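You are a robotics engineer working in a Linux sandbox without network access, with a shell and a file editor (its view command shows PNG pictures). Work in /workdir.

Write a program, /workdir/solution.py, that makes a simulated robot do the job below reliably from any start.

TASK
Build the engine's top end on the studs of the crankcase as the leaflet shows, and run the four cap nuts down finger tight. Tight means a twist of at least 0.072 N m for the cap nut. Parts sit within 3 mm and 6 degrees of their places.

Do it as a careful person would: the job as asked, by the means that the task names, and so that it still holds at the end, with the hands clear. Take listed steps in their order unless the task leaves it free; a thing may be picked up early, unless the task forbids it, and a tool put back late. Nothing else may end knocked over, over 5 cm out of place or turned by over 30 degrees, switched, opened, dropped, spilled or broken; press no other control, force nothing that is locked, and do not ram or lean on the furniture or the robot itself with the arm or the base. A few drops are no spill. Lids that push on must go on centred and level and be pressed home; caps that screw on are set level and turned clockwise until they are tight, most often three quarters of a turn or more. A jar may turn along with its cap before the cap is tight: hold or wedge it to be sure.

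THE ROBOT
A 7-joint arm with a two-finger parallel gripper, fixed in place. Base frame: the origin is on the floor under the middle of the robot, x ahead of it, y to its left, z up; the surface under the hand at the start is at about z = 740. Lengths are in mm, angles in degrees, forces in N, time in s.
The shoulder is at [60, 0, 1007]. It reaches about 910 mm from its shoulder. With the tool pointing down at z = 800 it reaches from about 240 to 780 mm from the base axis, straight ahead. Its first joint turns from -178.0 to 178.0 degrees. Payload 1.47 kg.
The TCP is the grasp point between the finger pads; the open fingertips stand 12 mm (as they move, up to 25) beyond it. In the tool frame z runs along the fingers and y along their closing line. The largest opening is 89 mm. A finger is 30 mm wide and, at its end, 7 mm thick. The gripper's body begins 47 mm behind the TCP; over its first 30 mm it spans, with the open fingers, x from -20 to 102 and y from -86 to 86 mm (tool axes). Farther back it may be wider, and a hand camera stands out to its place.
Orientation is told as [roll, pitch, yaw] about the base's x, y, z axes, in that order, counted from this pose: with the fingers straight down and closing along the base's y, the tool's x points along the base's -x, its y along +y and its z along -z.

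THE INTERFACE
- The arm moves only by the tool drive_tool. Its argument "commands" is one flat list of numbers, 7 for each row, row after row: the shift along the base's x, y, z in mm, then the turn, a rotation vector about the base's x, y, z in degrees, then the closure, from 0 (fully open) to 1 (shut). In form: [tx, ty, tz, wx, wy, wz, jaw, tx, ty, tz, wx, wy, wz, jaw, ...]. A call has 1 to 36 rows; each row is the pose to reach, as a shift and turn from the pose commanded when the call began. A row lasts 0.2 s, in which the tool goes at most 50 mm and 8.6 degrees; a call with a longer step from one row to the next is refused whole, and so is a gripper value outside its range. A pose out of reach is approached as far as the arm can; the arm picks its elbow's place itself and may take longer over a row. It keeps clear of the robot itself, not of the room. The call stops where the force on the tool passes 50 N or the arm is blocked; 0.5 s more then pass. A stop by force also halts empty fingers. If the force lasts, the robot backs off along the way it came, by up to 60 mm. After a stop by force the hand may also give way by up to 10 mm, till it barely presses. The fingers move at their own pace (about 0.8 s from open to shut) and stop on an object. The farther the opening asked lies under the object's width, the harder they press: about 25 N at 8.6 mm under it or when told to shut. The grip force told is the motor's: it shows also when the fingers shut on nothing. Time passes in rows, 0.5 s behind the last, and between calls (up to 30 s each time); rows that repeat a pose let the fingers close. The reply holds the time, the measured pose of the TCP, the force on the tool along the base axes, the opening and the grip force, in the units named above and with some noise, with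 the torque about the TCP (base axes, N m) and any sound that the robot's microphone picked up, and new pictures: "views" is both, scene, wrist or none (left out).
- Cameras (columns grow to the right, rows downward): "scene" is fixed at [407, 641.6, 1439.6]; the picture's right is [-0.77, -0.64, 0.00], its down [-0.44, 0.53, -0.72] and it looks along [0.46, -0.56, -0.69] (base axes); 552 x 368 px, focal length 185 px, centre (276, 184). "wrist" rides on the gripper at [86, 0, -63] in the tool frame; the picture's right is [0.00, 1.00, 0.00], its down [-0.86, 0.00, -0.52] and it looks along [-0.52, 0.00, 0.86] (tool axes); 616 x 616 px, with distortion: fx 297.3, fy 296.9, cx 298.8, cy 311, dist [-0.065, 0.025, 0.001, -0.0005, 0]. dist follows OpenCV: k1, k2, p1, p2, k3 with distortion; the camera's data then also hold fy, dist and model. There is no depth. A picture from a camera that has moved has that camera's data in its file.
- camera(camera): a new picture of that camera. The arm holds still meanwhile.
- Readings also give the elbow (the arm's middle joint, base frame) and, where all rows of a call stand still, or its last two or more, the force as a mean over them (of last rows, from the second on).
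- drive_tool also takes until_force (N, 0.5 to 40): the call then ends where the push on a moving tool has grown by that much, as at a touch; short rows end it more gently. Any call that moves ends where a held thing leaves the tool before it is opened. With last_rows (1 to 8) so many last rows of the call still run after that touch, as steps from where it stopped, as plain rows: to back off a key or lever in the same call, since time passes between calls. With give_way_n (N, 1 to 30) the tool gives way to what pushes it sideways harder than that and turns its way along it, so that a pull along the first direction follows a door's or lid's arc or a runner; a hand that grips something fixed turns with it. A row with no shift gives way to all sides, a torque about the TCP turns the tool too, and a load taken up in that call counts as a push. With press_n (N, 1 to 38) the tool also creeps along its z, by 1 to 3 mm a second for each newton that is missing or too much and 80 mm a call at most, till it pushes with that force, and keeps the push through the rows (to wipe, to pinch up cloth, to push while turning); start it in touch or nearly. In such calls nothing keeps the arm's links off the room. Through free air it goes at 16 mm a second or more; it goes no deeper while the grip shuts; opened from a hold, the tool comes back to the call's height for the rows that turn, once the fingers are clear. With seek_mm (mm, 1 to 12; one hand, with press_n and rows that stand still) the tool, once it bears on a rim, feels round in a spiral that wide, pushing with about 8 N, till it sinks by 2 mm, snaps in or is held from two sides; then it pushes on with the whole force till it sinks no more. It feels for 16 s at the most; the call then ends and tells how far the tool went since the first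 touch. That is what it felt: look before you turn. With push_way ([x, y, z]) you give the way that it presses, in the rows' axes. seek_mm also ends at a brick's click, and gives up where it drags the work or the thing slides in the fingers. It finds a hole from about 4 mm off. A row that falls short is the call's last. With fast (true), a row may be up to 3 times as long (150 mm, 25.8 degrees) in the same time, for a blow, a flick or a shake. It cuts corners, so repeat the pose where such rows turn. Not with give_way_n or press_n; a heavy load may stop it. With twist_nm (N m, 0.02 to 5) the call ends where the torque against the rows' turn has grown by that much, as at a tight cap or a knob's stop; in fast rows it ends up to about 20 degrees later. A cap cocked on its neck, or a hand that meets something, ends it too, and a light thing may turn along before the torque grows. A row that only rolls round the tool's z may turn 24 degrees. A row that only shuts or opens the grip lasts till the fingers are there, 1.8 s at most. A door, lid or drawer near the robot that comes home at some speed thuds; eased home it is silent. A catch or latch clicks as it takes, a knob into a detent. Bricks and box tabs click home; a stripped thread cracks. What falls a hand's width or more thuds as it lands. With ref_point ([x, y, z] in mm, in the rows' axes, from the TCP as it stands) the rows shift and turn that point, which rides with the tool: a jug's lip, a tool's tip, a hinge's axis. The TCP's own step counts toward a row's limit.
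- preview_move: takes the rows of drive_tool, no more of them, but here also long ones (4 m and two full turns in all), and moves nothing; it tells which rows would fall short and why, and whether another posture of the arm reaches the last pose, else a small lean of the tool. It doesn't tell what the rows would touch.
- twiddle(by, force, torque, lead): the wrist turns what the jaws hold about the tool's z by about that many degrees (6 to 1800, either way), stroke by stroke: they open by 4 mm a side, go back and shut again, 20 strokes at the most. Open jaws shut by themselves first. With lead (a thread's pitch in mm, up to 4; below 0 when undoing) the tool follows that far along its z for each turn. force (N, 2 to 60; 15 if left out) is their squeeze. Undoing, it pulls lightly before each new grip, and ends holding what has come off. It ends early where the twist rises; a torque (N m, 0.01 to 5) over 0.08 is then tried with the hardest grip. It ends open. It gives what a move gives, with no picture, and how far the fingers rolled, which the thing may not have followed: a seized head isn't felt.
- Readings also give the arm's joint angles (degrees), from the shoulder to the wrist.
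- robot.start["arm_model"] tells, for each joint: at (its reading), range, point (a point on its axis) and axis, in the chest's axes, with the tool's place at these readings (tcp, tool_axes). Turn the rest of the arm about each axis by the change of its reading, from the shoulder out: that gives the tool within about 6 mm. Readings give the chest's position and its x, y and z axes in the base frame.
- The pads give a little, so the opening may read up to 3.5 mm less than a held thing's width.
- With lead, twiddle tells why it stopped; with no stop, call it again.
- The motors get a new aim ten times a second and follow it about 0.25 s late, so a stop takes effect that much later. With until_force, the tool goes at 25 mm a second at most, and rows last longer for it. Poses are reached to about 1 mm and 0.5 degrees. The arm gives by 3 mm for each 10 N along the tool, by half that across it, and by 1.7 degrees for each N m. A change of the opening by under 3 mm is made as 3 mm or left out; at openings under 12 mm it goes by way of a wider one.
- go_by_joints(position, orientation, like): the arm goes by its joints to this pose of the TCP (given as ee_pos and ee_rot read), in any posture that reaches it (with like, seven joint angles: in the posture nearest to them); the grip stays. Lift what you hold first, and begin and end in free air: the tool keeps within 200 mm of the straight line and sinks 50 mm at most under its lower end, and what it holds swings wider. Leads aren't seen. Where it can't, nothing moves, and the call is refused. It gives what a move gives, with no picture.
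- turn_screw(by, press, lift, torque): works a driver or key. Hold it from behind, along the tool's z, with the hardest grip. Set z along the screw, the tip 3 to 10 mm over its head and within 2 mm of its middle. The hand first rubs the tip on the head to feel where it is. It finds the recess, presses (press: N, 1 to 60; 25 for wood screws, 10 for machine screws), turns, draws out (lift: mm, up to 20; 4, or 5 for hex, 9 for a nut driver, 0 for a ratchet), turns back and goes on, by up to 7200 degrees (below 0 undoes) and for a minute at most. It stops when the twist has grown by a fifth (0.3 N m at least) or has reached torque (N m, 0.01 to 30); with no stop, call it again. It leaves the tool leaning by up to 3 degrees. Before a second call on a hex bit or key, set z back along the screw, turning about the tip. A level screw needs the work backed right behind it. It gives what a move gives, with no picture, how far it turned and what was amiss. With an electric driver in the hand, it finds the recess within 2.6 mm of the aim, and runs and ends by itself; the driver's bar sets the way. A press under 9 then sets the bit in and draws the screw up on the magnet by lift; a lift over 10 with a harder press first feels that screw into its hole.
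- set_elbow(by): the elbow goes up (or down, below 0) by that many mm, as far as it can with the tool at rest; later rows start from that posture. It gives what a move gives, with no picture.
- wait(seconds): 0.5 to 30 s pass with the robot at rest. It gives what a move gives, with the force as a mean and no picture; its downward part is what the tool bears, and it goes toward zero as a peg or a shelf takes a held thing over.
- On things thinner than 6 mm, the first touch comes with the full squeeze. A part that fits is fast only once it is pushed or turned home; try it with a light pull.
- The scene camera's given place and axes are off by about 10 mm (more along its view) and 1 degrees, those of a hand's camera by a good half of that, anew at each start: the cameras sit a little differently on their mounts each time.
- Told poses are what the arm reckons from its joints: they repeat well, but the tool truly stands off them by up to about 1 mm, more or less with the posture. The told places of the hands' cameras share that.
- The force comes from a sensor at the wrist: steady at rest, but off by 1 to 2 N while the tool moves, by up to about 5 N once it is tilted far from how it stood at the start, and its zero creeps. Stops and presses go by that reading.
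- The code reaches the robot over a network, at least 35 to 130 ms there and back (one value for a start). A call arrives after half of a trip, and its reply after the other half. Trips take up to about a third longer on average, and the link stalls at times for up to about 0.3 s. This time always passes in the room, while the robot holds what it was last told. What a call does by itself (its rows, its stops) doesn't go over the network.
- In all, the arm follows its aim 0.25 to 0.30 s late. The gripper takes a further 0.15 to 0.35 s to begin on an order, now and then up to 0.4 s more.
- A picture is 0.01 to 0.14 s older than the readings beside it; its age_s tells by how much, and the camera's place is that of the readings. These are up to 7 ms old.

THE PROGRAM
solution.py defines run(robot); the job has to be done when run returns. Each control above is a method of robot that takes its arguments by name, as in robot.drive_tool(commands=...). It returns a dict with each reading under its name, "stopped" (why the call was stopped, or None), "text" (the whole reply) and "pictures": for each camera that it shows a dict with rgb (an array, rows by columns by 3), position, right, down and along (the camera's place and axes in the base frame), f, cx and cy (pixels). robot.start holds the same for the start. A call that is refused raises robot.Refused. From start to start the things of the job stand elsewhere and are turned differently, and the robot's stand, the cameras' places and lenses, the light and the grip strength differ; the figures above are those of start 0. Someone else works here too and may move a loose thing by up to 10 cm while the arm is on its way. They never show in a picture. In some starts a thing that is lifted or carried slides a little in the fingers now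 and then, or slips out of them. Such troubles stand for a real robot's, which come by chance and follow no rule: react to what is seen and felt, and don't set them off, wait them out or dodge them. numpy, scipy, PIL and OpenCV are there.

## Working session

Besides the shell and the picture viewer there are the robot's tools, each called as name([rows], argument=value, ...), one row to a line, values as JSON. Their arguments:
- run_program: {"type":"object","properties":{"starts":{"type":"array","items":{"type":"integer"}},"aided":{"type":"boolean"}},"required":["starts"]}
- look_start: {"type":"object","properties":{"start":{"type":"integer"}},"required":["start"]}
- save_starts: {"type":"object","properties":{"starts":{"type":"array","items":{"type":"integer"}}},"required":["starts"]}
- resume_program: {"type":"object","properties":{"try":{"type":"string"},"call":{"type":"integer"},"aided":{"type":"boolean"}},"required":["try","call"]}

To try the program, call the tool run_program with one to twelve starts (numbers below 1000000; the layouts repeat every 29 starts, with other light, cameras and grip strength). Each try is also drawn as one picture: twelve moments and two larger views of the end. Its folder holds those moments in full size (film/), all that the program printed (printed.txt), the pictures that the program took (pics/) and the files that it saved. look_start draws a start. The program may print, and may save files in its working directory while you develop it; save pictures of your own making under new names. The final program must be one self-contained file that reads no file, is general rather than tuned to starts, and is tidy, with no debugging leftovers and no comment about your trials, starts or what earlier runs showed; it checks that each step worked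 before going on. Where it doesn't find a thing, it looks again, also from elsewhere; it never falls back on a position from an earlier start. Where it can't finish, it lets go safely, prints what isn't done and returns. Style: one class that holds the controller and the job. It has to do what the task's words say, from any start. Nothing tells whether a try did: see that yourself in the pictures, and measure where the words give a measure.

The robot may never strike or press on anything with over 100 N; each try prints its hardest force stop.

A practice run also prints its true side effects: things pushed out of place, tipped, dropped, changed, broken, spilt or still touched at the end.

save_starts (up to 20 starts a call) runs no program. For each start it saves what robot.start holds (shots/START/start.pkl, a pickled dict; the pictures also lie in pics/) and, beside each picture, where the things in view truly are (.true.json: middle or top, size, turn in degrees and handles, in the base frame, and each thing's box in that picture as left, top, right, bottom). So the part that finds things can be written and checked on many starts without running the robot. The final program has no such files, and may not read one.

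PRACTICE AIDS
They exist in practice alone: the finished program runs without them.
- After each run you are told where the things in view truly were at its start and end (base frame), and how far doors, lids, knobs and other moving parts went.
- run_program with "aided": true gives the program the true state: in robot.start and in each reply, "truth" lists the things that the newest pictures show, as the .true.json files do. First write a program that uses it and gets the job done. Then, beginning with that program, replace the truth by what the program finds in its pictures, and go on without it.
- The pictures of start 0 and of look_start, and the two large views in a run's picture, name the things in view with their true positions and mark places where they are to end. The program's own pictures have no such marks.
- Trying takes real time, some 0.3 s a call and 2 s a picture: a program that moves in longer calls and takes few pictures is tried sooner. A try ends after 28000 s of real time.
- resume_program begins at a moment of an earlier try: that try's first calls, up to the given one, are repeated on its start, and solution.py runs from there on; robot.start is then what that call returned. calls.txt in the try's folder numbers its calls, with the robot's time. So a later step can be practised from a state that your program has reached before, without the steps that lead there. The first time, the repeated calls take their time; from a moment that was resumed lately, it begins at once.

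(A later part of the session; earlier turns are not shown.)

```bash
cd /workdir && cat src/00_head.py src/05_parts.py src/10_init.py src/20_motion.py
```

```text
"""Builds an engine's top end on the studs of its crankcase.

Lengths are in mm and angles in degrees. A pose is a 4 x 4 matrix. A part's frame
has its origin on the cylinder's axis in its top face, x away from the chain
tunnel and z up; the engine's frame is the same, on the crankcase's deck.
"""
import contextlib
import functools
import heapq
import itertools
import re

import cv2
import numpy as np
from scipy import fft
from scipy.optimize import least_squares
from scipy.spatial.transform import Rotation

UP = np.array([0.0, 0.0, 1.0])
TOOL_DOWN = np.diag([-1.0, 1.0, -1.0])
ON_ITS_SIDE = np.array([[0.0, 0.0, 1.0], [0.0, 1.0, 0.0], [-1.0, 0.0, 0.0]])
FULL_OPEN = 88.8
CAMERA_PITCH = 31.2
SHADE_STEPS = np.float32(4000)
BENCH_SHADE = np.sqrt(np.float32([88, 100, 80]))


class Mishap(Exception):
    """A step didn't go as planned; it may be tried again."""


class Record:
    """A bundle of named values that equals only itself."""

    def __init__(self, **values):
        self.__dict__.update(values)


def unit(v):
    v = np.asarray(v, float)
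    return v / np.maximum(np.linalg.norm(v, axis=-1, keepdims=True), 1e-9)


def spin(vector):
    """Rotation matrix of a rotation vector."""
    return cv2.Rodrigues(np.radians(np.asarray(vector, float)))[0]


def turn_of(matrix):
    """Rotation vector of a rotation matrix."""
    return Rotation.from_matrix(matrix[:3, :3]).as_rotvec(degrees=True)


def pose(position=(0, 0, 0), rotation=None):
    result = np.eye(4)
    result[:3, 3] = position
    if rotation is not None:
        result[:3, :3] = rotation
    return result


def flat(x, y, z, yaw=0.0):
    return pose((x, y, z), spin((0, 0, yaw)))


def inverse(frame):
    return pose(-frame[:3, :3].T @ frame[:3, 3], frame[:3, :3].T)


def carry(frame, points):
    return np.asarray(points, float) @ frame[:3, :3].T + frame[:3, 3]


def shifted(frame, shift):
    return pose(frame[:3, 3] + shift, frame[:3, :3])


def gap(a, b):
    """Distance and angle between two poses."""
    return np.linalg.norm(b[:3, 3] - a[:3, 3]), np.linalg.norm(turn_of(b @ inverse(a)))


def blend(a, b, part):
    return pose(a[:3, 3] + part * (b[:3, 3] - a[:3, 3]), spin(part * turn_of(b @ inverse(a))) @ a[:3, :3])


def heading(vector):
    return np.degrees(np.arctan2(vector[1], vector[0]))


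def bearing(angle):
    return np.array([np.cos(np.radians(angle)), np.sin(np.radians(angle)), 0.0])


def wrap(angle):
    return (angle + 180.0) % 360.0 - 180.0


def angle_between(a, b):
    return np.degrees(np.arccos(np.clip(unit(a) @ unit(b), -1, 1)))


def attitude(side, lean=0.0, roll=0.0):
    """Tool axes with the camera toward the heading `side` and the hand leaning that way."""
    return spin((0, 0, side + 180)) @ spin((0, -lean, 0)) @ spin((roll, 0, 0)) @ TOOL_DOWN


def tip_reach(width):
    """How far the fingertips stand beyond the TCP; they move on an arc."""
    swing = 35.5 - (FULL_OPEN - width) / 2
    return np.sqrt(55.0 ** 2 - swing ** 2) - 30.0


def first(entry):
    return entry[0]


def climb(rate, values, moves, steps):
    """Raises rate(values) by trying each move at each step size; returns the rate and the values."""
    best = rate(values)
    for step in steps:
        for move in itertools.chain(*zip(moves, -moves)):
            while (score := rate(values + step * move)) > best:
                values, best = values + step * move, score
    return best, values


def disc(radius):
    x, y = np.mgrid[-int(radius):int(radius) + 1, -int(radius):int(radius) + 1]
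    return (np.hypot(x, y) <= radius + 0.25).astype(np.uint8)


def peaks(score, radius, least):
    """Indices of the local maxima above a level, the highest first."""
    score = score.astype(np.float32)
    tops = np.argwhere((score > least) & (score >= cv2.dilate(score, disc(radius))))
    return [tuple(top) for top in tops[np.argsort(-score[tuple(tops.T)])]]


def light_of(shades):
    """Logarithm of the brightness. Shades are the square roots of red, green and blue."""
    return 2 * np.log(shades.mean(-1))


def tint_of(shades):
    """Logarithms of red over green and of green over blue."""
    return -2 * np.diff(np.log(shades), axis=-1)


def brass_of(shades):
    red, yellow = np.moveaxis(tint_of(shades), -1, 0)
    return np.clip((yellow - np.maximum(np.abs(red), 0.2) - 0.15) / 0.2, 0, 1)


def steel_of(shades):
    red, yellow = np.moveaxis(tint_of(shades), -1, 0)
    grey = 0.18 - np.maximum(np.abs(red - 0.05) - 0.02, np.abs(yellow - 0.04))
    return np.clip(np.minimum(red - 0.5 * yellow + 0.14, grey) / 0.08, 0, 1)


def lying(frame):
    return abs(frame[2, 2]) < 0.7


def corners(low, high):
    return np.array(list(itertools.product(*zip(low, high))), float)


def hand_pieces(width):
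    """The hand as hexahedra in the tool frame: four corners at each of two levels."""
    def prism(x0, y0, z0, x1, y1, z1):
        return np.array([[x, y, z] for xs, ys, z in ((x0, y0, z0), (x1, y1, z1))
                         for x in xs for y in ys], float)

    tip, half = tip_reach(width), width / 2
    finger = [prism((-15, 15), (half, half + 7), tip, (-15, 15), (half, half + 7), tip - 15),
              prism((-16, 16), (half, half + 10), tip - 15, (-16, 16), (half, half + 11), tip - 38),
              prism((-16, 16), (half + 2, half + 20), tip - 38, (-16, 16), (half + 2, half + 30), tip - 55),
              prism((-8, 8), (half + 5, half + 36), tip - 55, (-8, 8), (25, half + 42), tip - 80)]
    body = [prism((-20, 29), (-49, 49), -47, (-38, 38), (-45, 45), -150),
            prism((-58, -20), (-17, 17), -77, (-58, -20), (-17, 17), -116),
            prism((80, 100), (-20, 20), -52, (72, 110), (-20, 20), -75),
            prism((60, 110), (-20, 20), -75, (30, 90), (-20, 20), -115)]
    return finger + [piece * (1, -1, 1) for piece in finger] + body


@functools.cache
def hand_points(width, fineness=1):
    """Points on the fingers and on the rest of the hand, close enough that no stud fits between them."""
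    def skin(piece, spacing):
        piece = piece.reshape(2, 2, 2, 3)
        counts = [int(np.linalg.norm(np.diff(piece, axis=axis), axis=-1).max() / spacing) + 2 for axis in range(3)]
        a, b, c = (np.linspace((1, 0), (0, 1), count) for count in counts)
        outer = np.pad(np.zeros(np.subtract(counts, 2), bool), 1, constant_values=True)
        return np.einsum("ai,bj,ck,ijkn->abcn", a, b, c, piece)[outer]

    pieces = hand_pieces(width)
    return [np.asfortranarray(np.vstack([skin(piece, spacing / fineness) for piece in group]), np.float32)
            for group, spacing in ((pieces[:8], 4.5), (pieces[8:], 7))]


def stroke(vertices, z=0.0):
    """Points and tangents along a line of (x, y) vertices."""
    vertices = np.c_[vertices, np.full(len(vertices), z)]
    pieces = []
    for start, end in zip(vertices, vertices[1:]):
        count = int(np.linalg.norm(end - start) / 2.5) + 1
        parts = (np.arange(count)[:, None] + 0.5) / count
        pieces.append(np.c_[start + parts * (end - start), np.tile(unit(end - start), (count, 1))])
    return np.vstack(pieces)


def ring(x, y, radius, z=0.0):
    angles = np.linspace(0, 2 * np.pi, int(2 * radius) + 12, endpoint=False)
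    cos, sin, zero = np.cos(angles), np.sin(angles), np.zeros_like(angles)
    return np.c_[x + radius * cos, y + radius * sin, z + zero, -sin, cos, zero]


def both_sides(vertices, z=0.0):
    return [stroke(np.multiply(vertices, (1, side)), z) for side in (1, -1)]


def window(left, right, half):
    return both_sides([(left, 0), (left, half - 2), (left + 2, half), (right - 2, half), (right, half - 2), (right, 0)])


def box(left, right, half, top=0.0, y=0.0, depth=0.0):
    return corners((left, y - half, top - depth), (right, y + half, top))


def flat_part(name, height, lines, solids, tint=None):
    """A part known by the lines of its top face. A solid is a convex outline followed by its openings."""
    return Record(name=name, height=height, lines=np.vstack(lines), solids=solids, tint=tint, profile=None, least=0.5)


def turned_part(name, least, profile, rims):
    """A part known by its (z, radius) profile and the rims that show; its origin is on its axis."""
    profile = np.array(profile, float)
    cloud = np.vstack([ring(0, 0, radius, z) for z, radius in profile])[:, :3]
    return Record(name=name, height=profile[-1, 0], lines=np.vstack([ring(0, 0, radius, z) for z, radius in rims]),
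                  solids=[[cloud]], tint=None, profile=profile, least=least)


def gasket(name, height, openings, lines, tint):
    outlines = [np.vstack(outline)[:, :3] for outline in [RIM] + openings]
    return flat_part(name, height, RIM + WIDE_HOLES + sum(openings, lines), [outlines], tint)


DECK, PISTON_TOP, STUD_TIP = 100.0, 39.0, 153.5
STUDS = np.array([(28.0, 27.0), (-28.0, -27.0), (28.0, -27.0), (-28.0, 27.0)])
RIM = both_sides([(-63.1, 0), (-62.1, 23.8), (-58.2, 27.2), (-50.5, 28.1), (-43.4, 31), (-34.4, 36.3), (-15, 37.1),
                  (15, 37.1), (34.5, 35.9), (37.3, 32.4), (38.3, 0)])
TUNNEL = window(-55.7, -42.2, 20.6)
WIDE_HOLES = [ring(x, y, 5.1) for x, y in STUDS]
HOLES = [ring(x, y, 3.5) for x, y in STUDS]
BOSSES = [ring(x, y, 8.0) for x, y in STUDS]
RAILS = (-135, -89, -23, 23, 89, 135)

BASE_GASKET = gasket("base gasket", 1.0, [TUNNEL, [ring(0, 0, 28.2)]], [], (-0.35, 0.3))
FIRE_GASKET = gasket("fire ring gasket", 1.5, [TUNNEL, [ring(0, 0, 25.2)]], [ring(0, 0, 28.5)], (0.07, 0.05))
COVER_GASKET = gasket("cover gasket", 1.0, [window(-55.7, 28, 18.6)], [], (0.72, 0.75))
BARREL = flat_part("barrel", 76.0, RIM + TUNNEL + WIDE_HOLES[:2] + HOLES[2:] + [ring(0, 0, 25.0)],
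                   [[box(-63, 47.5, 46, depth=76)]])
HEAD = flat_part("head", 52.0,
                 RIM + HOLES + both_sides([(-56, 0), (-56, 16.7), (-54, 18.7), (-38, 18.7), (-38, 13)])
                 + both_sides([(-28, 13), (-28, 18.7), (16, 18.7), (16, 13)]) + both_sides([(27.7, 0), (27.7, 16)]),
                 [[box(-63, 47.5, 46, depth=52), box(-27, 15, 18.7)], [box(-27, 15, 18.7, -19.5)]])
COVER = flat_part("cover", 25.0,
                  [boss[np.abs(boss[:, 1]) > 22] for boss in BOSSES] + HOLES
                  + both_sides([(-58.4, 0), (-58.4, 21.5), (-35, 21.5)]) + both_sides([(-21, 21.5), (21, 21.5)])
                  + both_sides([(31.5, 0), (31.5, 19)]),
                  [[box(-63, 38, 37, -21, depth=4)], [box(-59, 32, 22)]] + [[boss[:, :3]] for boss in BOSSES])
BLOCK = flat_part("block", 12.0,
                  both_sides([(-145, 0), (-145, 42), (145, 42), (145, 0)])
                  + [ring(x, 20, 5.1) for x in (-128, -88, -48, -8)],
                  [[box(-145, 145, 42)]] + [[box(x - 5, x + 5, 3.5, 7, y)] for x in (62, 116) for y in (-11, 11)])
RACK = flat_part("rack", 12.0,
                 [stroke([(side * 52, y - 4), (side * 66, y - 4), (side * 66, y + 4), (side * 52, y + 4)])
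                  for y in RAILS for side in (-1, 1)]
                 + [stroke([(x, -130), (x, 130)], -6) for x in (-64, -54, 54, 64)],
                 [[box(-66, 66, 4, 0, y)] for y in RAILS] + [[box(x - 5, x + 5, 139, -5)] for x in (-59, 59)])
CASE_BLOCKS = ((-100, 88, 72, 8), (-13, 2, 69, 43), (-60, 50, 62, 50), (-66, 52, 55, 81), (-66, 44, 43, 91),
               (-64, 39, 38, DECK))
CASE_POSTS = ([(x, y, 7.5, 14) for x in (-88, 76) for y in (-60, 60)] + [(x, y, 3, DECK + STUD_TIP) for x, y in STUDS]
              + [(0, 0, 25, DECK + PISTON_TOP)])
CRANKCASE = flat_part("crankcase", DECK, RIM + TUNNEL + [ring(0, 0, 25.0, PISTON_TOP)],
                      [[box(left, right, half, top - DECK)] for left, right, half, top in CASE_BLOCKS]
                      + [[ring(x, y, radius, top - DECK)[:, :3]] for x, y, radius, top in CASE_POSTS])
DRUM_SIZES, DRUM_AXIS = ((52, 74, 34), (-88, -66, 38), (-93, -88, 9)), -50.0
DRUMS = flat_part("the crankcase's round ends", 0.0, RIM,
                  [[box(left, right, radius * bearing(angle)[0], DRUM_AXIS + radius * bearing(angle + 15)[1])]
                   for left, right, radius in DRUM_SIZES for angle in range(0, 90, 15)])
FIXTURES = (CRANKCASE, DRUMS, BLOCK, RACK)
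DOWEL = turned_part("dowel", 0.35, [(0, 5), (16, 5)], [(0, 5), (16, 5), (16, 3.4), (0, 3.4)])
NUT = turned_part("cap nut", 0.6, [(0, 7.7), (1.5, 7.7), (1.5, 6.5), (9.5, 6.5), (9.5, 6), (10.5, 6), (12.8, 5.55),
                              (14.7, 4.25), (16, 2.3), (16.5, 0.3)], [(0, 7.7), (1.5, 7.7), (9.5, 6.5)])
CAMSHAFT = turned_part("camshaft", 0.35, [(-39, 15.5), (-34, 15.5), (-34, 7), (-23, 7), (-23, 13), (-15, 13), (-15, 7),
                                    (-5, 7), (-5, 10), (5, 10), (5, 7), (13, 7), (13, 10), (23, 10), (23, 7), (31, 7),
                                    (31, 13), (39, 13)],
                       [(-39, 15.5), (-34, 15.5), (-23, 13), (-15, 13), (-5, 10), (5, 10), (13, 10), (23, 10),
                        (31, 13), (39, 13)])
GASKETS, CASTINGS = (BASE_GASKET, FIRE_GASKET, COVER_GASKET), (BARREL, HEAD, COVER)
STACK = ([(DOWEL, pose((*stud, -8))) for stud in STUDS[:2]]
         + [(BASE_GASKET, pose((0, 0, 1))), (BARREL, pose((0, 0, 65)))]
         + [(DOWEL, pose((*stud, 57))) for stud in STUDS[:2]]
         + [(FIRE_GASKET, pose((0, 0, 66.5))), (HEAD, pose((0, 0, 118.5))),
            (CAMSHAFT, pose((-14.3, 0, 118), ON_ITS_SIDE)), (COVER_GASKET, pose((0, 0, 119.5))),
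            (COVER, pose((0, 0, 144.5)))]
         + [(NUT, pose((*stud, 144.5))) for stud in STUDS])
TOUCH_SPOTS = {COVER: [(-45, 0, 0), (-12, 0, 0), (20, 0, 0)], BARREL: [(0, -31, 0), (0, 31, 0), (32, 0, 0), (-34, 0, 0)],
               HEAD: [(0, -28, 0), (0, 28, 0), (33, 0, 0)]}
DRAG_PRESS = {BARREL: 20, HEAD: 20, COVER: 9}
METALS = {NUT: brass_of, DOWEL: steel_of}
NUT_LYING = 98.0
RESTS = {NUT: {0: 0, 10: 0.3, 20: 1, 30: 2.5, NUT_LYING: 7, 80: 8, 120: 8},
         DOWEL: {0: 0, 10: 1, 18: 3, 90: 7}, CAMSHAFT: {90: 0}}
LEAFLET_LEAN, LEAFLET_HEIGHT = 26.0, 270.0
MARGINS, CRAMPED = (1, 3, 6, 10, 16, 24), (3.0, 1.2, 0.4, 0.0)
BOWL = np.vstack([ring(0, 0, np.sin(angle), -np.cos(angle))[:, :3] for angle in np.radians([10, 30, 50, 70, 90])])
FOREARM = np.array([(0, -8), (0, 28), (0, 62), (45, 20), (45, 60), (90, 15), (90, 55), (135, 30), (180, 8), (225, 0), (270, 0)])
JOINT_RESERVE = np.array([(10, 10), (10, 10), (10, 10), (18, 8), (15, 15), (10, 10), (18, 18)])
TALLEST, CRUISE, CEILING = 85.0, 310.0, 440.0
HOVER, DOWEL_FALL = 22.0, 26.0
DETOUR = 7.0
NUT_TWIST = 0.12
PRESSING_WIDTH = 65.0
AREA, SEARCHED = np.array([560, 460]), np.array([400, 320])


@functools.cache
def bulk(part):
    """Points all over a part's outside, or over the box that holds it."""
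    cloud = np.vstack([solid[0] for solid in part.solids])
    if part.profile is not None:
        return cloud
    low, high = cloud.min(0), cloud.max(0)
    xs, ys = (np.linspace(a, b, int((b - a) / 12) + 2) for a, b in zip(low[:2], high))
    return np.array(list(itertools.product(xs, ys, (-part.height, 0))))


class TopEndBuilder:
    """The controller and the job."""

    def __init__(self, robot):
        self.robot = robot
        start = robot.start
        self.read(start)
        self.jaw = 0.0
        self.aim = self.tool
        model = start["arm_model"]
        chest = np.array(start["chest position"])
        self.arm = Record(at=np.array(model["at"]), limits=np.array(model["range"]),
                          points=np.array(model["point"]) + chest, axes=unit(model["axis"]),
                          tool=self.tool.copy())
        self.shoulder = self.arm.points[0]
        self.mount = self.told_axes = None
        self.balance = np.ones(3, np.float32)
        self.bench = 740.0
        self.area = self.to_cells = self.engine = self.drums = self.ground = self.bench_top = None
        self.overviews = []
        self.things = []
        self.built = []
        self.held = None
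        self.failed = []
        self.vacant = []
        self.scans = 0

    # ------------------------------------------------------------------ kinematics

    def forward(self, joints):
        """The tool's pose, and each joint's point and axis."""
        rotation, shift, points, axes = np.eye(3), np.zeros(3), [], []
        for point, axis, angle in zip(self.arm.points, self.arm.axes, joints - self.arm.at):
            points.append(rotation @ point + shift)
            axes.append(rotation @ axis)
            rotation = rotation @ spin(axis * angle)
            shift = points[-1] - rotation @ point
        return pose(shift, rotation) @ self.arm.tool, np.array(points), np.array(axes)

    def solve(self, goal, seed=None):
        """Elbow-up joint angles for a tool pose, or None."""
        wrist = carry(goal, (0, 0, -247)) - self.shoulder
        if np.linalg.norm(wrist) > 722:
            return None
        if seed is None:
            azimuth = heading(wrist)
            seed = [azimuth, 10, 0, 100, 0, 80, wrap(azimuth - heading(goal[:3, 1]) - 90)]
        joints = np.array(seed, float)
        ease = np.array([1, 1, 0.05, 1, 1, 1, 1])
        for _ in range(25):
            tool, points, axes = self.forward(joints)
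            error = np.r_[(goal[:3, 3] - tool[:3, 3]) / 300, np.radians(turn_of(goal @ inverse(tool)))]
            if np.abs(error).max() < 1e-3:
                break
            jacobian = np.vstack([np.cross(axes, tool[:3, 3] - points).T / 300, axes.T]) * ease
            step = ease * (jacobian.T @ np.linalg.solve(jacobian @ jacobian.T + 2e-4 * np.eye(6), error))
            joints += np.degrees(step * min(1.0, 0.5 / np.abs(step).max()))
        else:
            return None
        return joints

    def posture(self, goal, seed=None, spare=1.0):
        """Joint angles for a pose that keep so much of the usual reserve from their limits, or None."""
        joints = self.solve(goal, seed)
        if joints is None:
            return None
        low, high = (self.arm.limits + spare * JOINT_RESERVE * (1, -1)).T
        return joints if np.all((low < joints) & (joints < high)) and joints[5] > 12 * spare else None

    # ------------------------------------------------------------------ moving

    def read(self, reply):
        rotation = Rotation.from_euler("xyz", reply["ee_rot"], degrees=True).as_matrix()
        self.tool = pose(reply["ee_pos"], rotation @ TOOL_DOWN)
        self.joints = np.array(reply["joint angles"], float)
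        self.force = np.array(reply.get("mean force", reply["wrist_force"]), float)
        self.width = reply["gripper_width"]
        self.reply = reply
        return reply

    def call(self, control, **arguments):
        try:
            return self.read(getattr(self.robot, control)(**arguments))
        except self.robot.Refused as refusal:
            self.aim = self.tool
            raise Mishap(f"a move was refused: {refusal}") from None

    def drive(self, rows, **options):
        return self.call("drive_tool", commands=[float(value) for row in rows for value in (*row, self.jaw)], **options)

    def pause(self, rows=1, **options):
        return self.drive(np.zeros((rows, 6)), **options)

    def swing(self, goal, joints):
        """Goes to a pose by the joints; False if the robot finds no way there."""
        angles = Rotation.from_matrix(goal[:3, :3] @ TOOL_DOWN).as_euler("xyz", degrees=True)
        try:
            self.call("go_by_joints", position=goal[:3, 3].tolist(), orientation=angles.tolist(), like=joints.tolist())
        except Mishap:
            return False
        self.aim = self.tool if self.reply["stopped"] else goal
        self.check_hold()
        return True

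    def follow(self, path, **options):
        """Drives through poses, one to a row; False if it stopped or fell short."""
        for start in range(0, len(path), 22):
            poses = path[start:start + 22]
            rows = [np.r_[goal[:3, 3] - self.aim[:3, 3], turn_of(goal @ inverse(self.aim))] for goal in poses]
            stopped = self.drive(rows, **options)["stopped"]
            arrived = not stopped and np.all(np.less(gap(self.tool, poses[-1]), (6, 3)))
            self.aim = poses[-1] if arrived else self.tool
            self.check_hold()
            if not arrived:
                return False
        return True

    def glide(self, goal, pace=30.0, **options):
        """A straight move of `pace` mm a row at the most."""
        length, angle = gap(self.aim, goal)
        count = int(max(length / pace, angle / min(7.5, pace / 3))) + 1
        return self.follow([blend(self.aim, goal, part / count) for part in range(1, count + 1)], **options)

    def settle(self, goal, pace=30.0):
        """A straight move through free air, corrected for what the arm gives under its load."""
        for _ in range(4):
            if not self.glide(goal, pace):
                return False
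            length, angle = gap(self.tool, goal)
            if length < 0.6 and angle < 0.35:
                break
            self.aim = blend(self.aim, self.tool, 1.0 if length > 1.3 else 0.5)
        return length < 2

    def set_width(self, width):
        self.jaw = float(np.clip(1 - width / FULL_OPEN, 0, 1))
        self.pause()
        self.pause(2)

    def check_hold(self):
        if self.held and (self.width < self.held.least or "left" in (self.reply["stopped"] or "")):
            name, self.held = self.held.thing.part.name, None
            raise Mishap(f"the {name} has left the fingers")
```

```bash
cd /workdir && cat src/55_travel.py src/57_looking.py
```

```text
    # ------------------------------------------------------------------ getting about

    def ascent(self, tool, joints, height, spare=0.7):
        """Steps from a pose up toward a height over the bench, drawn sideways only as far as the reach demands."""
        way = [Record(tool=tool, joints=joints, drawn=False)]
        outward = unit((tool[:3, 3] - self.shoulder) * (1, 1, 0))
        while (last := way[-1]).tool[2, 3] < self.bench + height:
            for pull in (0, -6, -12, 8, -20, -30, 20):
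                tool = shifted(last.tool, 25 * UP + pull * outward)
                if (joints := self.posture(tool, last.joints, spare)) is not None:
                    way.append(Record(tool=tool, joints=joints, drawn=last.drawn or pull != 0))
                    break
            else:
                break
        return way

    def crossing(self, start, end):
        """Steps from one posture to another, with all joints turning evenly."""
        errors = [step.tool @ inverse(self.forward(step.joints)[0]) for step in (start, end)]

        def step_at(part):
            joints = start.joints + part * (end.joints - start.joints)
            return Record(tool=blend(*errors, part) @ self.forward(joints)[0], joints=joints)

        probes = [step_at(part).tool for part in np.linspace(0, 1, 9)]
        count = int(8 * np.max([np.divide(gap(a, b), (30, 7)) for a, b in zip(probes, probes[1:])])) + 1
        return [step_at(part) for part in np.linspace(0, 1, count + 1)]

    def skyline(self):
        """The chart to travel by: a part may have been put anywhere since it was last seen."""
        return [np.maximum(layer, self.bench + TALLEST) for layer in self.chart()]

    def clears(self, skyline, tool, joints, least=15):
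        load = carry(self.held.grip, bulk(self.held.thing.part)) if self.held else None
        return self.leeway(skyline, tool, self.width, 3, joints, load) >= least

    def route(self, goal):
        """The legs of the lowest clear way to a pose: up, across and down."""
        skyline = self.skyline()
        ways = [self.ascent(self.aim, self.joints, CEILING, -1), self.ascent(goal, self.solve(goal), CEILING)]
        for height in np.arange(max(self.aim[2, 3], goal[2, 3]), max(way[-1].tool[2, 3] for way in ways) + 25, 25):
            up, down = (way[:1 + sum(step.tool[2, 3] < height - 1 for step in way)] for way in ways)
            across = self.crossing(up[-1], down[-1])
            if all(self.clears(skyline, step.tool, step.joints) for step in across):
                return up, across, down[::-1]
        raise Mishap("there is no clear way for the arm")

    def travel(self, goal):
        for _ in range(3):
            up, across, down = self.route(goal)
            if all(self.follow([step.tool for step in leg[1:]]) for leg in (up, across)):
                self.raise_elbow(down[0].joints)
                if self.follow([step.tool for step in down[1:]]):
                    return
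            if self.reply["stopped"]:
                raise Mishap(f"the arm was stopped on its way: {self.reply['stopped']}")
        raise Mishap("the arm fell short of its way")

    def raise_elbow(self, joints):
        """Brings the arm back to the planned posture, if its elbow has strayed on the way."""
        if np.linalg.norm(self.forward(joints)[1][3] - self.forward(self.joints)[1][3]) > 30:
            skyline = self.skyline()
            way = self.crossing(Record(tool=self.aim, joints=self.joints), Record(tool=self.aim, joints=joints))
            if all(self.clears(skyline, step.tool, step.joints, 0) for step in way):
                self.swing(self.aim, joints)

    def rise(self):
        """Goes up till the hand and its load are clear of everything."""
        skyline, path = self.skyline(), []
        for step in self.ascent(self.aim, self.joints, CEILING, -1):
            path.append(step.tool)
            if self.clears(skyline, step.tool, step.joints):
                break
        return len(path) < 2 or self.glide(path[1], 8) and self.follow(path[2:])

    def approach(self, goal):
        """Travels to the first clear place over a pose; returns the steps down from there."""
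        skyline, path = self.skyline(), []
        for step in self.ascent(goal, self.solve(goal), CEILING):
            path.append(step.tool)
            if len(path) > 1 and self.clears(skyline, step.tool, step.joints):
                break
        self.travel(path[-1])
        return path[-2::-1]

    def lower_by_steps(self, path):
        """Goes down, feeling for anything in the way."""
        if not self.follow(path, until_force=7):
            raise Mishap("something is in the hand's way down")
        self.settle(self.aim)

    def close_in(self, goal, force=6):
        """The last, slow step down; returns how far the tool stayed off."""
        if self.glide(goal, 5, until_force=force):
            self.settle(goal)
        return gap(self.tool, goal)[0]

    # ------------------------------------------------------------------ looking about

    def look(self, point, distance=215.0, slant=28.0, side=None, unlike=()):
        """A picture of a point: from about that far, that slant and that side, as reach and room allow."""
        skyline, relief, options = self.skyline(), self.relief(), []
        side = heading(self.aim[:3, 0]) if side is None else side
        for turn, tilt, farther in itertools.product(range(-180, 180, 30), range(-30, 51, 10), (0, 45, 100)):
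            direction = np.sin(np.radians(tilt)) * bearing(side + turn) + np.cos(np.radians(tilt)) * UP
            cost = abs(abs(tilt) - slant) / 10 + abs(tilt - CAMERA_PITCH) / 40 + farther / 40 + abs(turn) / 100
            cost += 10 * any(angle_between(direction, view.eye[:3, 3] - point) < 35 for view in unlike)
            eye = point + (distance + farther) * direction
            options.append((cost + 6 * (not self.in_sight(relief, eye, point - 3 * UP)), eye, side + turn, tilt))
        for _, *stand in sorted(options, key=first):
            tool = self.camera_pose(*stand)
            if (joints := self.posture(tool)) is not None and self.clears(skyline, tool, joints):
                self.travel(tool)
                return self.snap()
        raise Mishap("there is no place to look from")

    def look_round(self, part, frame, count):
        """Pairs of pictures of a part; each pair has one from a new side."""
        point = np.r_[self.middle(part, frame)[:2], carry(frame, bulk(part))[:, 2].max()]
        views = [self.look(point)]
        for _ in range(count):
            views.append(self.look(point, unlike=views))
            yield views[-2:]

    def find_stand(self):
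        """Looks round for the red plate under the crankcase; its place becomes the middle of the work area."""
        self.overviews.append(self.snap())
        foot, ahead = self.shoulder * (1, 1, 0), heading(self.tool[:3, 3] - self.shoulder)
        for turns in ((-35, 0, 35), (75, -75), (-115, 115)):
            for turn in turns:
                goal = self.camera_pose(foot + 450 * bearing(ahead + turn) + (self.bench + 490) * UP, ahead + turn + 25, 8)
                if self.swing(goal, self.solve(goal)):
                    self.overviews.append(self.snap())
            self.balance_colours(self.overviews)
            score, centre, yaw = self.spot_plate(self.overviews)
            if score > 200:
                yaw += 180 * (bearing(yaw + 90) @ (centre - foot) < 0)
                self.area = flat(*centre[:2], self.bench, yaw) @ pose((5, 0, 0))
                self.to_cells = shifted(inverse(self.area), (*AREA, self.bench))
                return
        raise Mishap("the crankcase is not in sight")

    def spot_plate(self, views):
        """The score, middle and yaw of the best match for the plate's red border."""
        grid = self.lattice(flat(*self.shoulder[:2], self.bench + 8), 800, 800, 4)
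        red, count = 0.0, 1e-3
        for view in views:
            shades, seen = self.rectify(view, grid)
            tint = tint_of(shades)
            red, count = red + (seen & (tint[..., 0] > 0.8) & (tint[..., 1] < 0.35)), count + seen
        red, matches = np.minimum(1, 2 * red / count).astype(np.float32), []
        for yaw in range(0, 180, 3):
            local = np.abs(self.lattice(flat(0, 0, 0, -yaw), 140, 140, 4))
            outside = np.maximum(local[..., 0] - 93, local[..., 1] - 72)
            score = cv2.filter2D(red, -1, np.float32(np.abs(outside + 11) < 11) - (np.abs(outside - 15.5) < 9.5))
            matches.append((score.max(), grid.reshape(-1, 3)[score.argmax()], yaw))
        return max(matches, key=first)

    def scan(self):
        """Pictures of the whole work area, from other places each time."""
        shift, views = 45 * (self.scans > 0) * bearing(137 * self.scans), []
        for index, (x, y) in enumerate([(-255, -130), (-255, 130), (-85, 130), (-85, -130),
                                        (85, -130), (85, 130), (255, 130), (255, -130)]):
            point = carry(self.area, shift + (x, y, 0))
            side = heading(point - self.shoulder) + 70 * (-1) ** (index + self.scans + 1)
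            views.append(self.look(point, 385, 8, side))
        self.scans += 1
        return views

    def survey(self):
        """Finds the crankcase, trues the camera, and finds all the parts."""
        self.find_stand()
        beyond = np.arange(-AREA[1], AREA[1] + 1.0)[:, None] + np.zeros(2 * AREA[0] + 1) - 190
        self.ground = np.float32(self.bench + np.clip(beyond / np.tan(np.radians(LEAFLET_LEAN)), 0, LEAFLET_HEIGHT))
        case = Record(part=CRANKCASE, pose=shifted(self.area, DECK * UP))
        self.things = [case]
        views = self.scan()
        self.balance_colours(views)
        middle = carry(case.pose, (0, 0, 100))
        close = [self.look(middle, side=heading(middle - self.shoulder) + turn) for turn in (-135, -45, 45, 135)]
        self.overviews += views + close
        if self.calibrate(self.overviews) < 200:
            raise Mishap("the pictures have too little in common to true the camera")
        case.pose, share = self.fit_part(close, CRANKCASE, case.pose, (6, 6, 1, 0.1, 0.1, 3), (12, 8, 5, 3, 2))
        if share < 0.4:
            raise Mishap("the crankcase's deck is not made out")
        self.engine = flat(*case.pose[:2, 3], self.bench + DECK, heading(case.pose[:3, 0]))
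        self.drums = Record(part=DRUMS, pose=self.engine)
        self.things.append(self.drums)
        self.take_stock(views + close)
        return True

    def take_stock(self, views):
        """Forgets where the loose things were, and finds them in the pictures."""
        self.things = [thing for thing in self.things if self.on_engine(thing)]
        zone = Record(frame=self.area, half=SEARCHED)
        for part in (BLOCK, RACK, *CASTINGS, *GASKETS, CAMSHAFT, NUT, DOWEL):
            count = (4 if part in (NUT, DOWEL) else 1) - sum(thing.part is part for thing in self.things)
            if count:
                self.things += self.detect(views, part, zone, count)
        self.chart_clutter(self.overviews + views)

    def on_engine(self, thing):
        return thing.pose[2, 3] > self.bench + DECK - 15

    def locate(self, thing):
        """Measures a thing from close by, and once more if it turns up off the place that was looked at."""
        part = thing.part
        for _ in range(3):
            middle = self.middle(part, thing.pose)
            zone = Record(frame=flat(*middle[:2], self.bench), half=[np.abs(bulk(part)).max() + 25] * 2)
            finds = (self.detect(views, part, zone, anew=thing) for views in self.look_round(part, thing.pose, 2))
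            if not (found := next(filter(None, finds), None)):
                break
            thing.pose = found[0].pose
            if np.linalg.norm(self.middle(part, thing.pose) - middle) < 15:
                return
        self.vacant.append(middle)
        raise Mishap(f"the {part.name} is not where it was seen")

    def confirm(self, thing):
        """A last look from between the fingers, if the thing can be seen from there."""
        view, relief, middle = self.snap(), self.relief([thing]), self.middle(thing.part, thing.pose)
        if self.showing([view], middle - 5 * UP, relief):
            seen = self.weigh([view], thing.part, thing.pose, relief)
            if seen.score < 0.5 * thing.part.least or np.linalg.norm((self.middle(thing.part, seen.pose) - middle)[:2]) > 5:
                raise Mishap(f"the {thing.part.name} has been moved")

    def examine(self, part, seat):
        """The pose of a part that is on its seat or has stuck over it; None if the pictures show none."""
        for views in self.look_round(part, seat, 4):
            score, frame = self.find_fitted(views, part, seat)
            if score > part.least:
                return frame
        return None

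    def sits(self, thing, seat):
        off = self.middle(thing.part, thing.pose) - self.middle(thing.part, seat)
        return np.hypot(*off[:2]) < 3 and abs(off[2]) < 2.3 and angle_between(thing.pose[:3, 2], seat[:3, 2]) < 4.5
```

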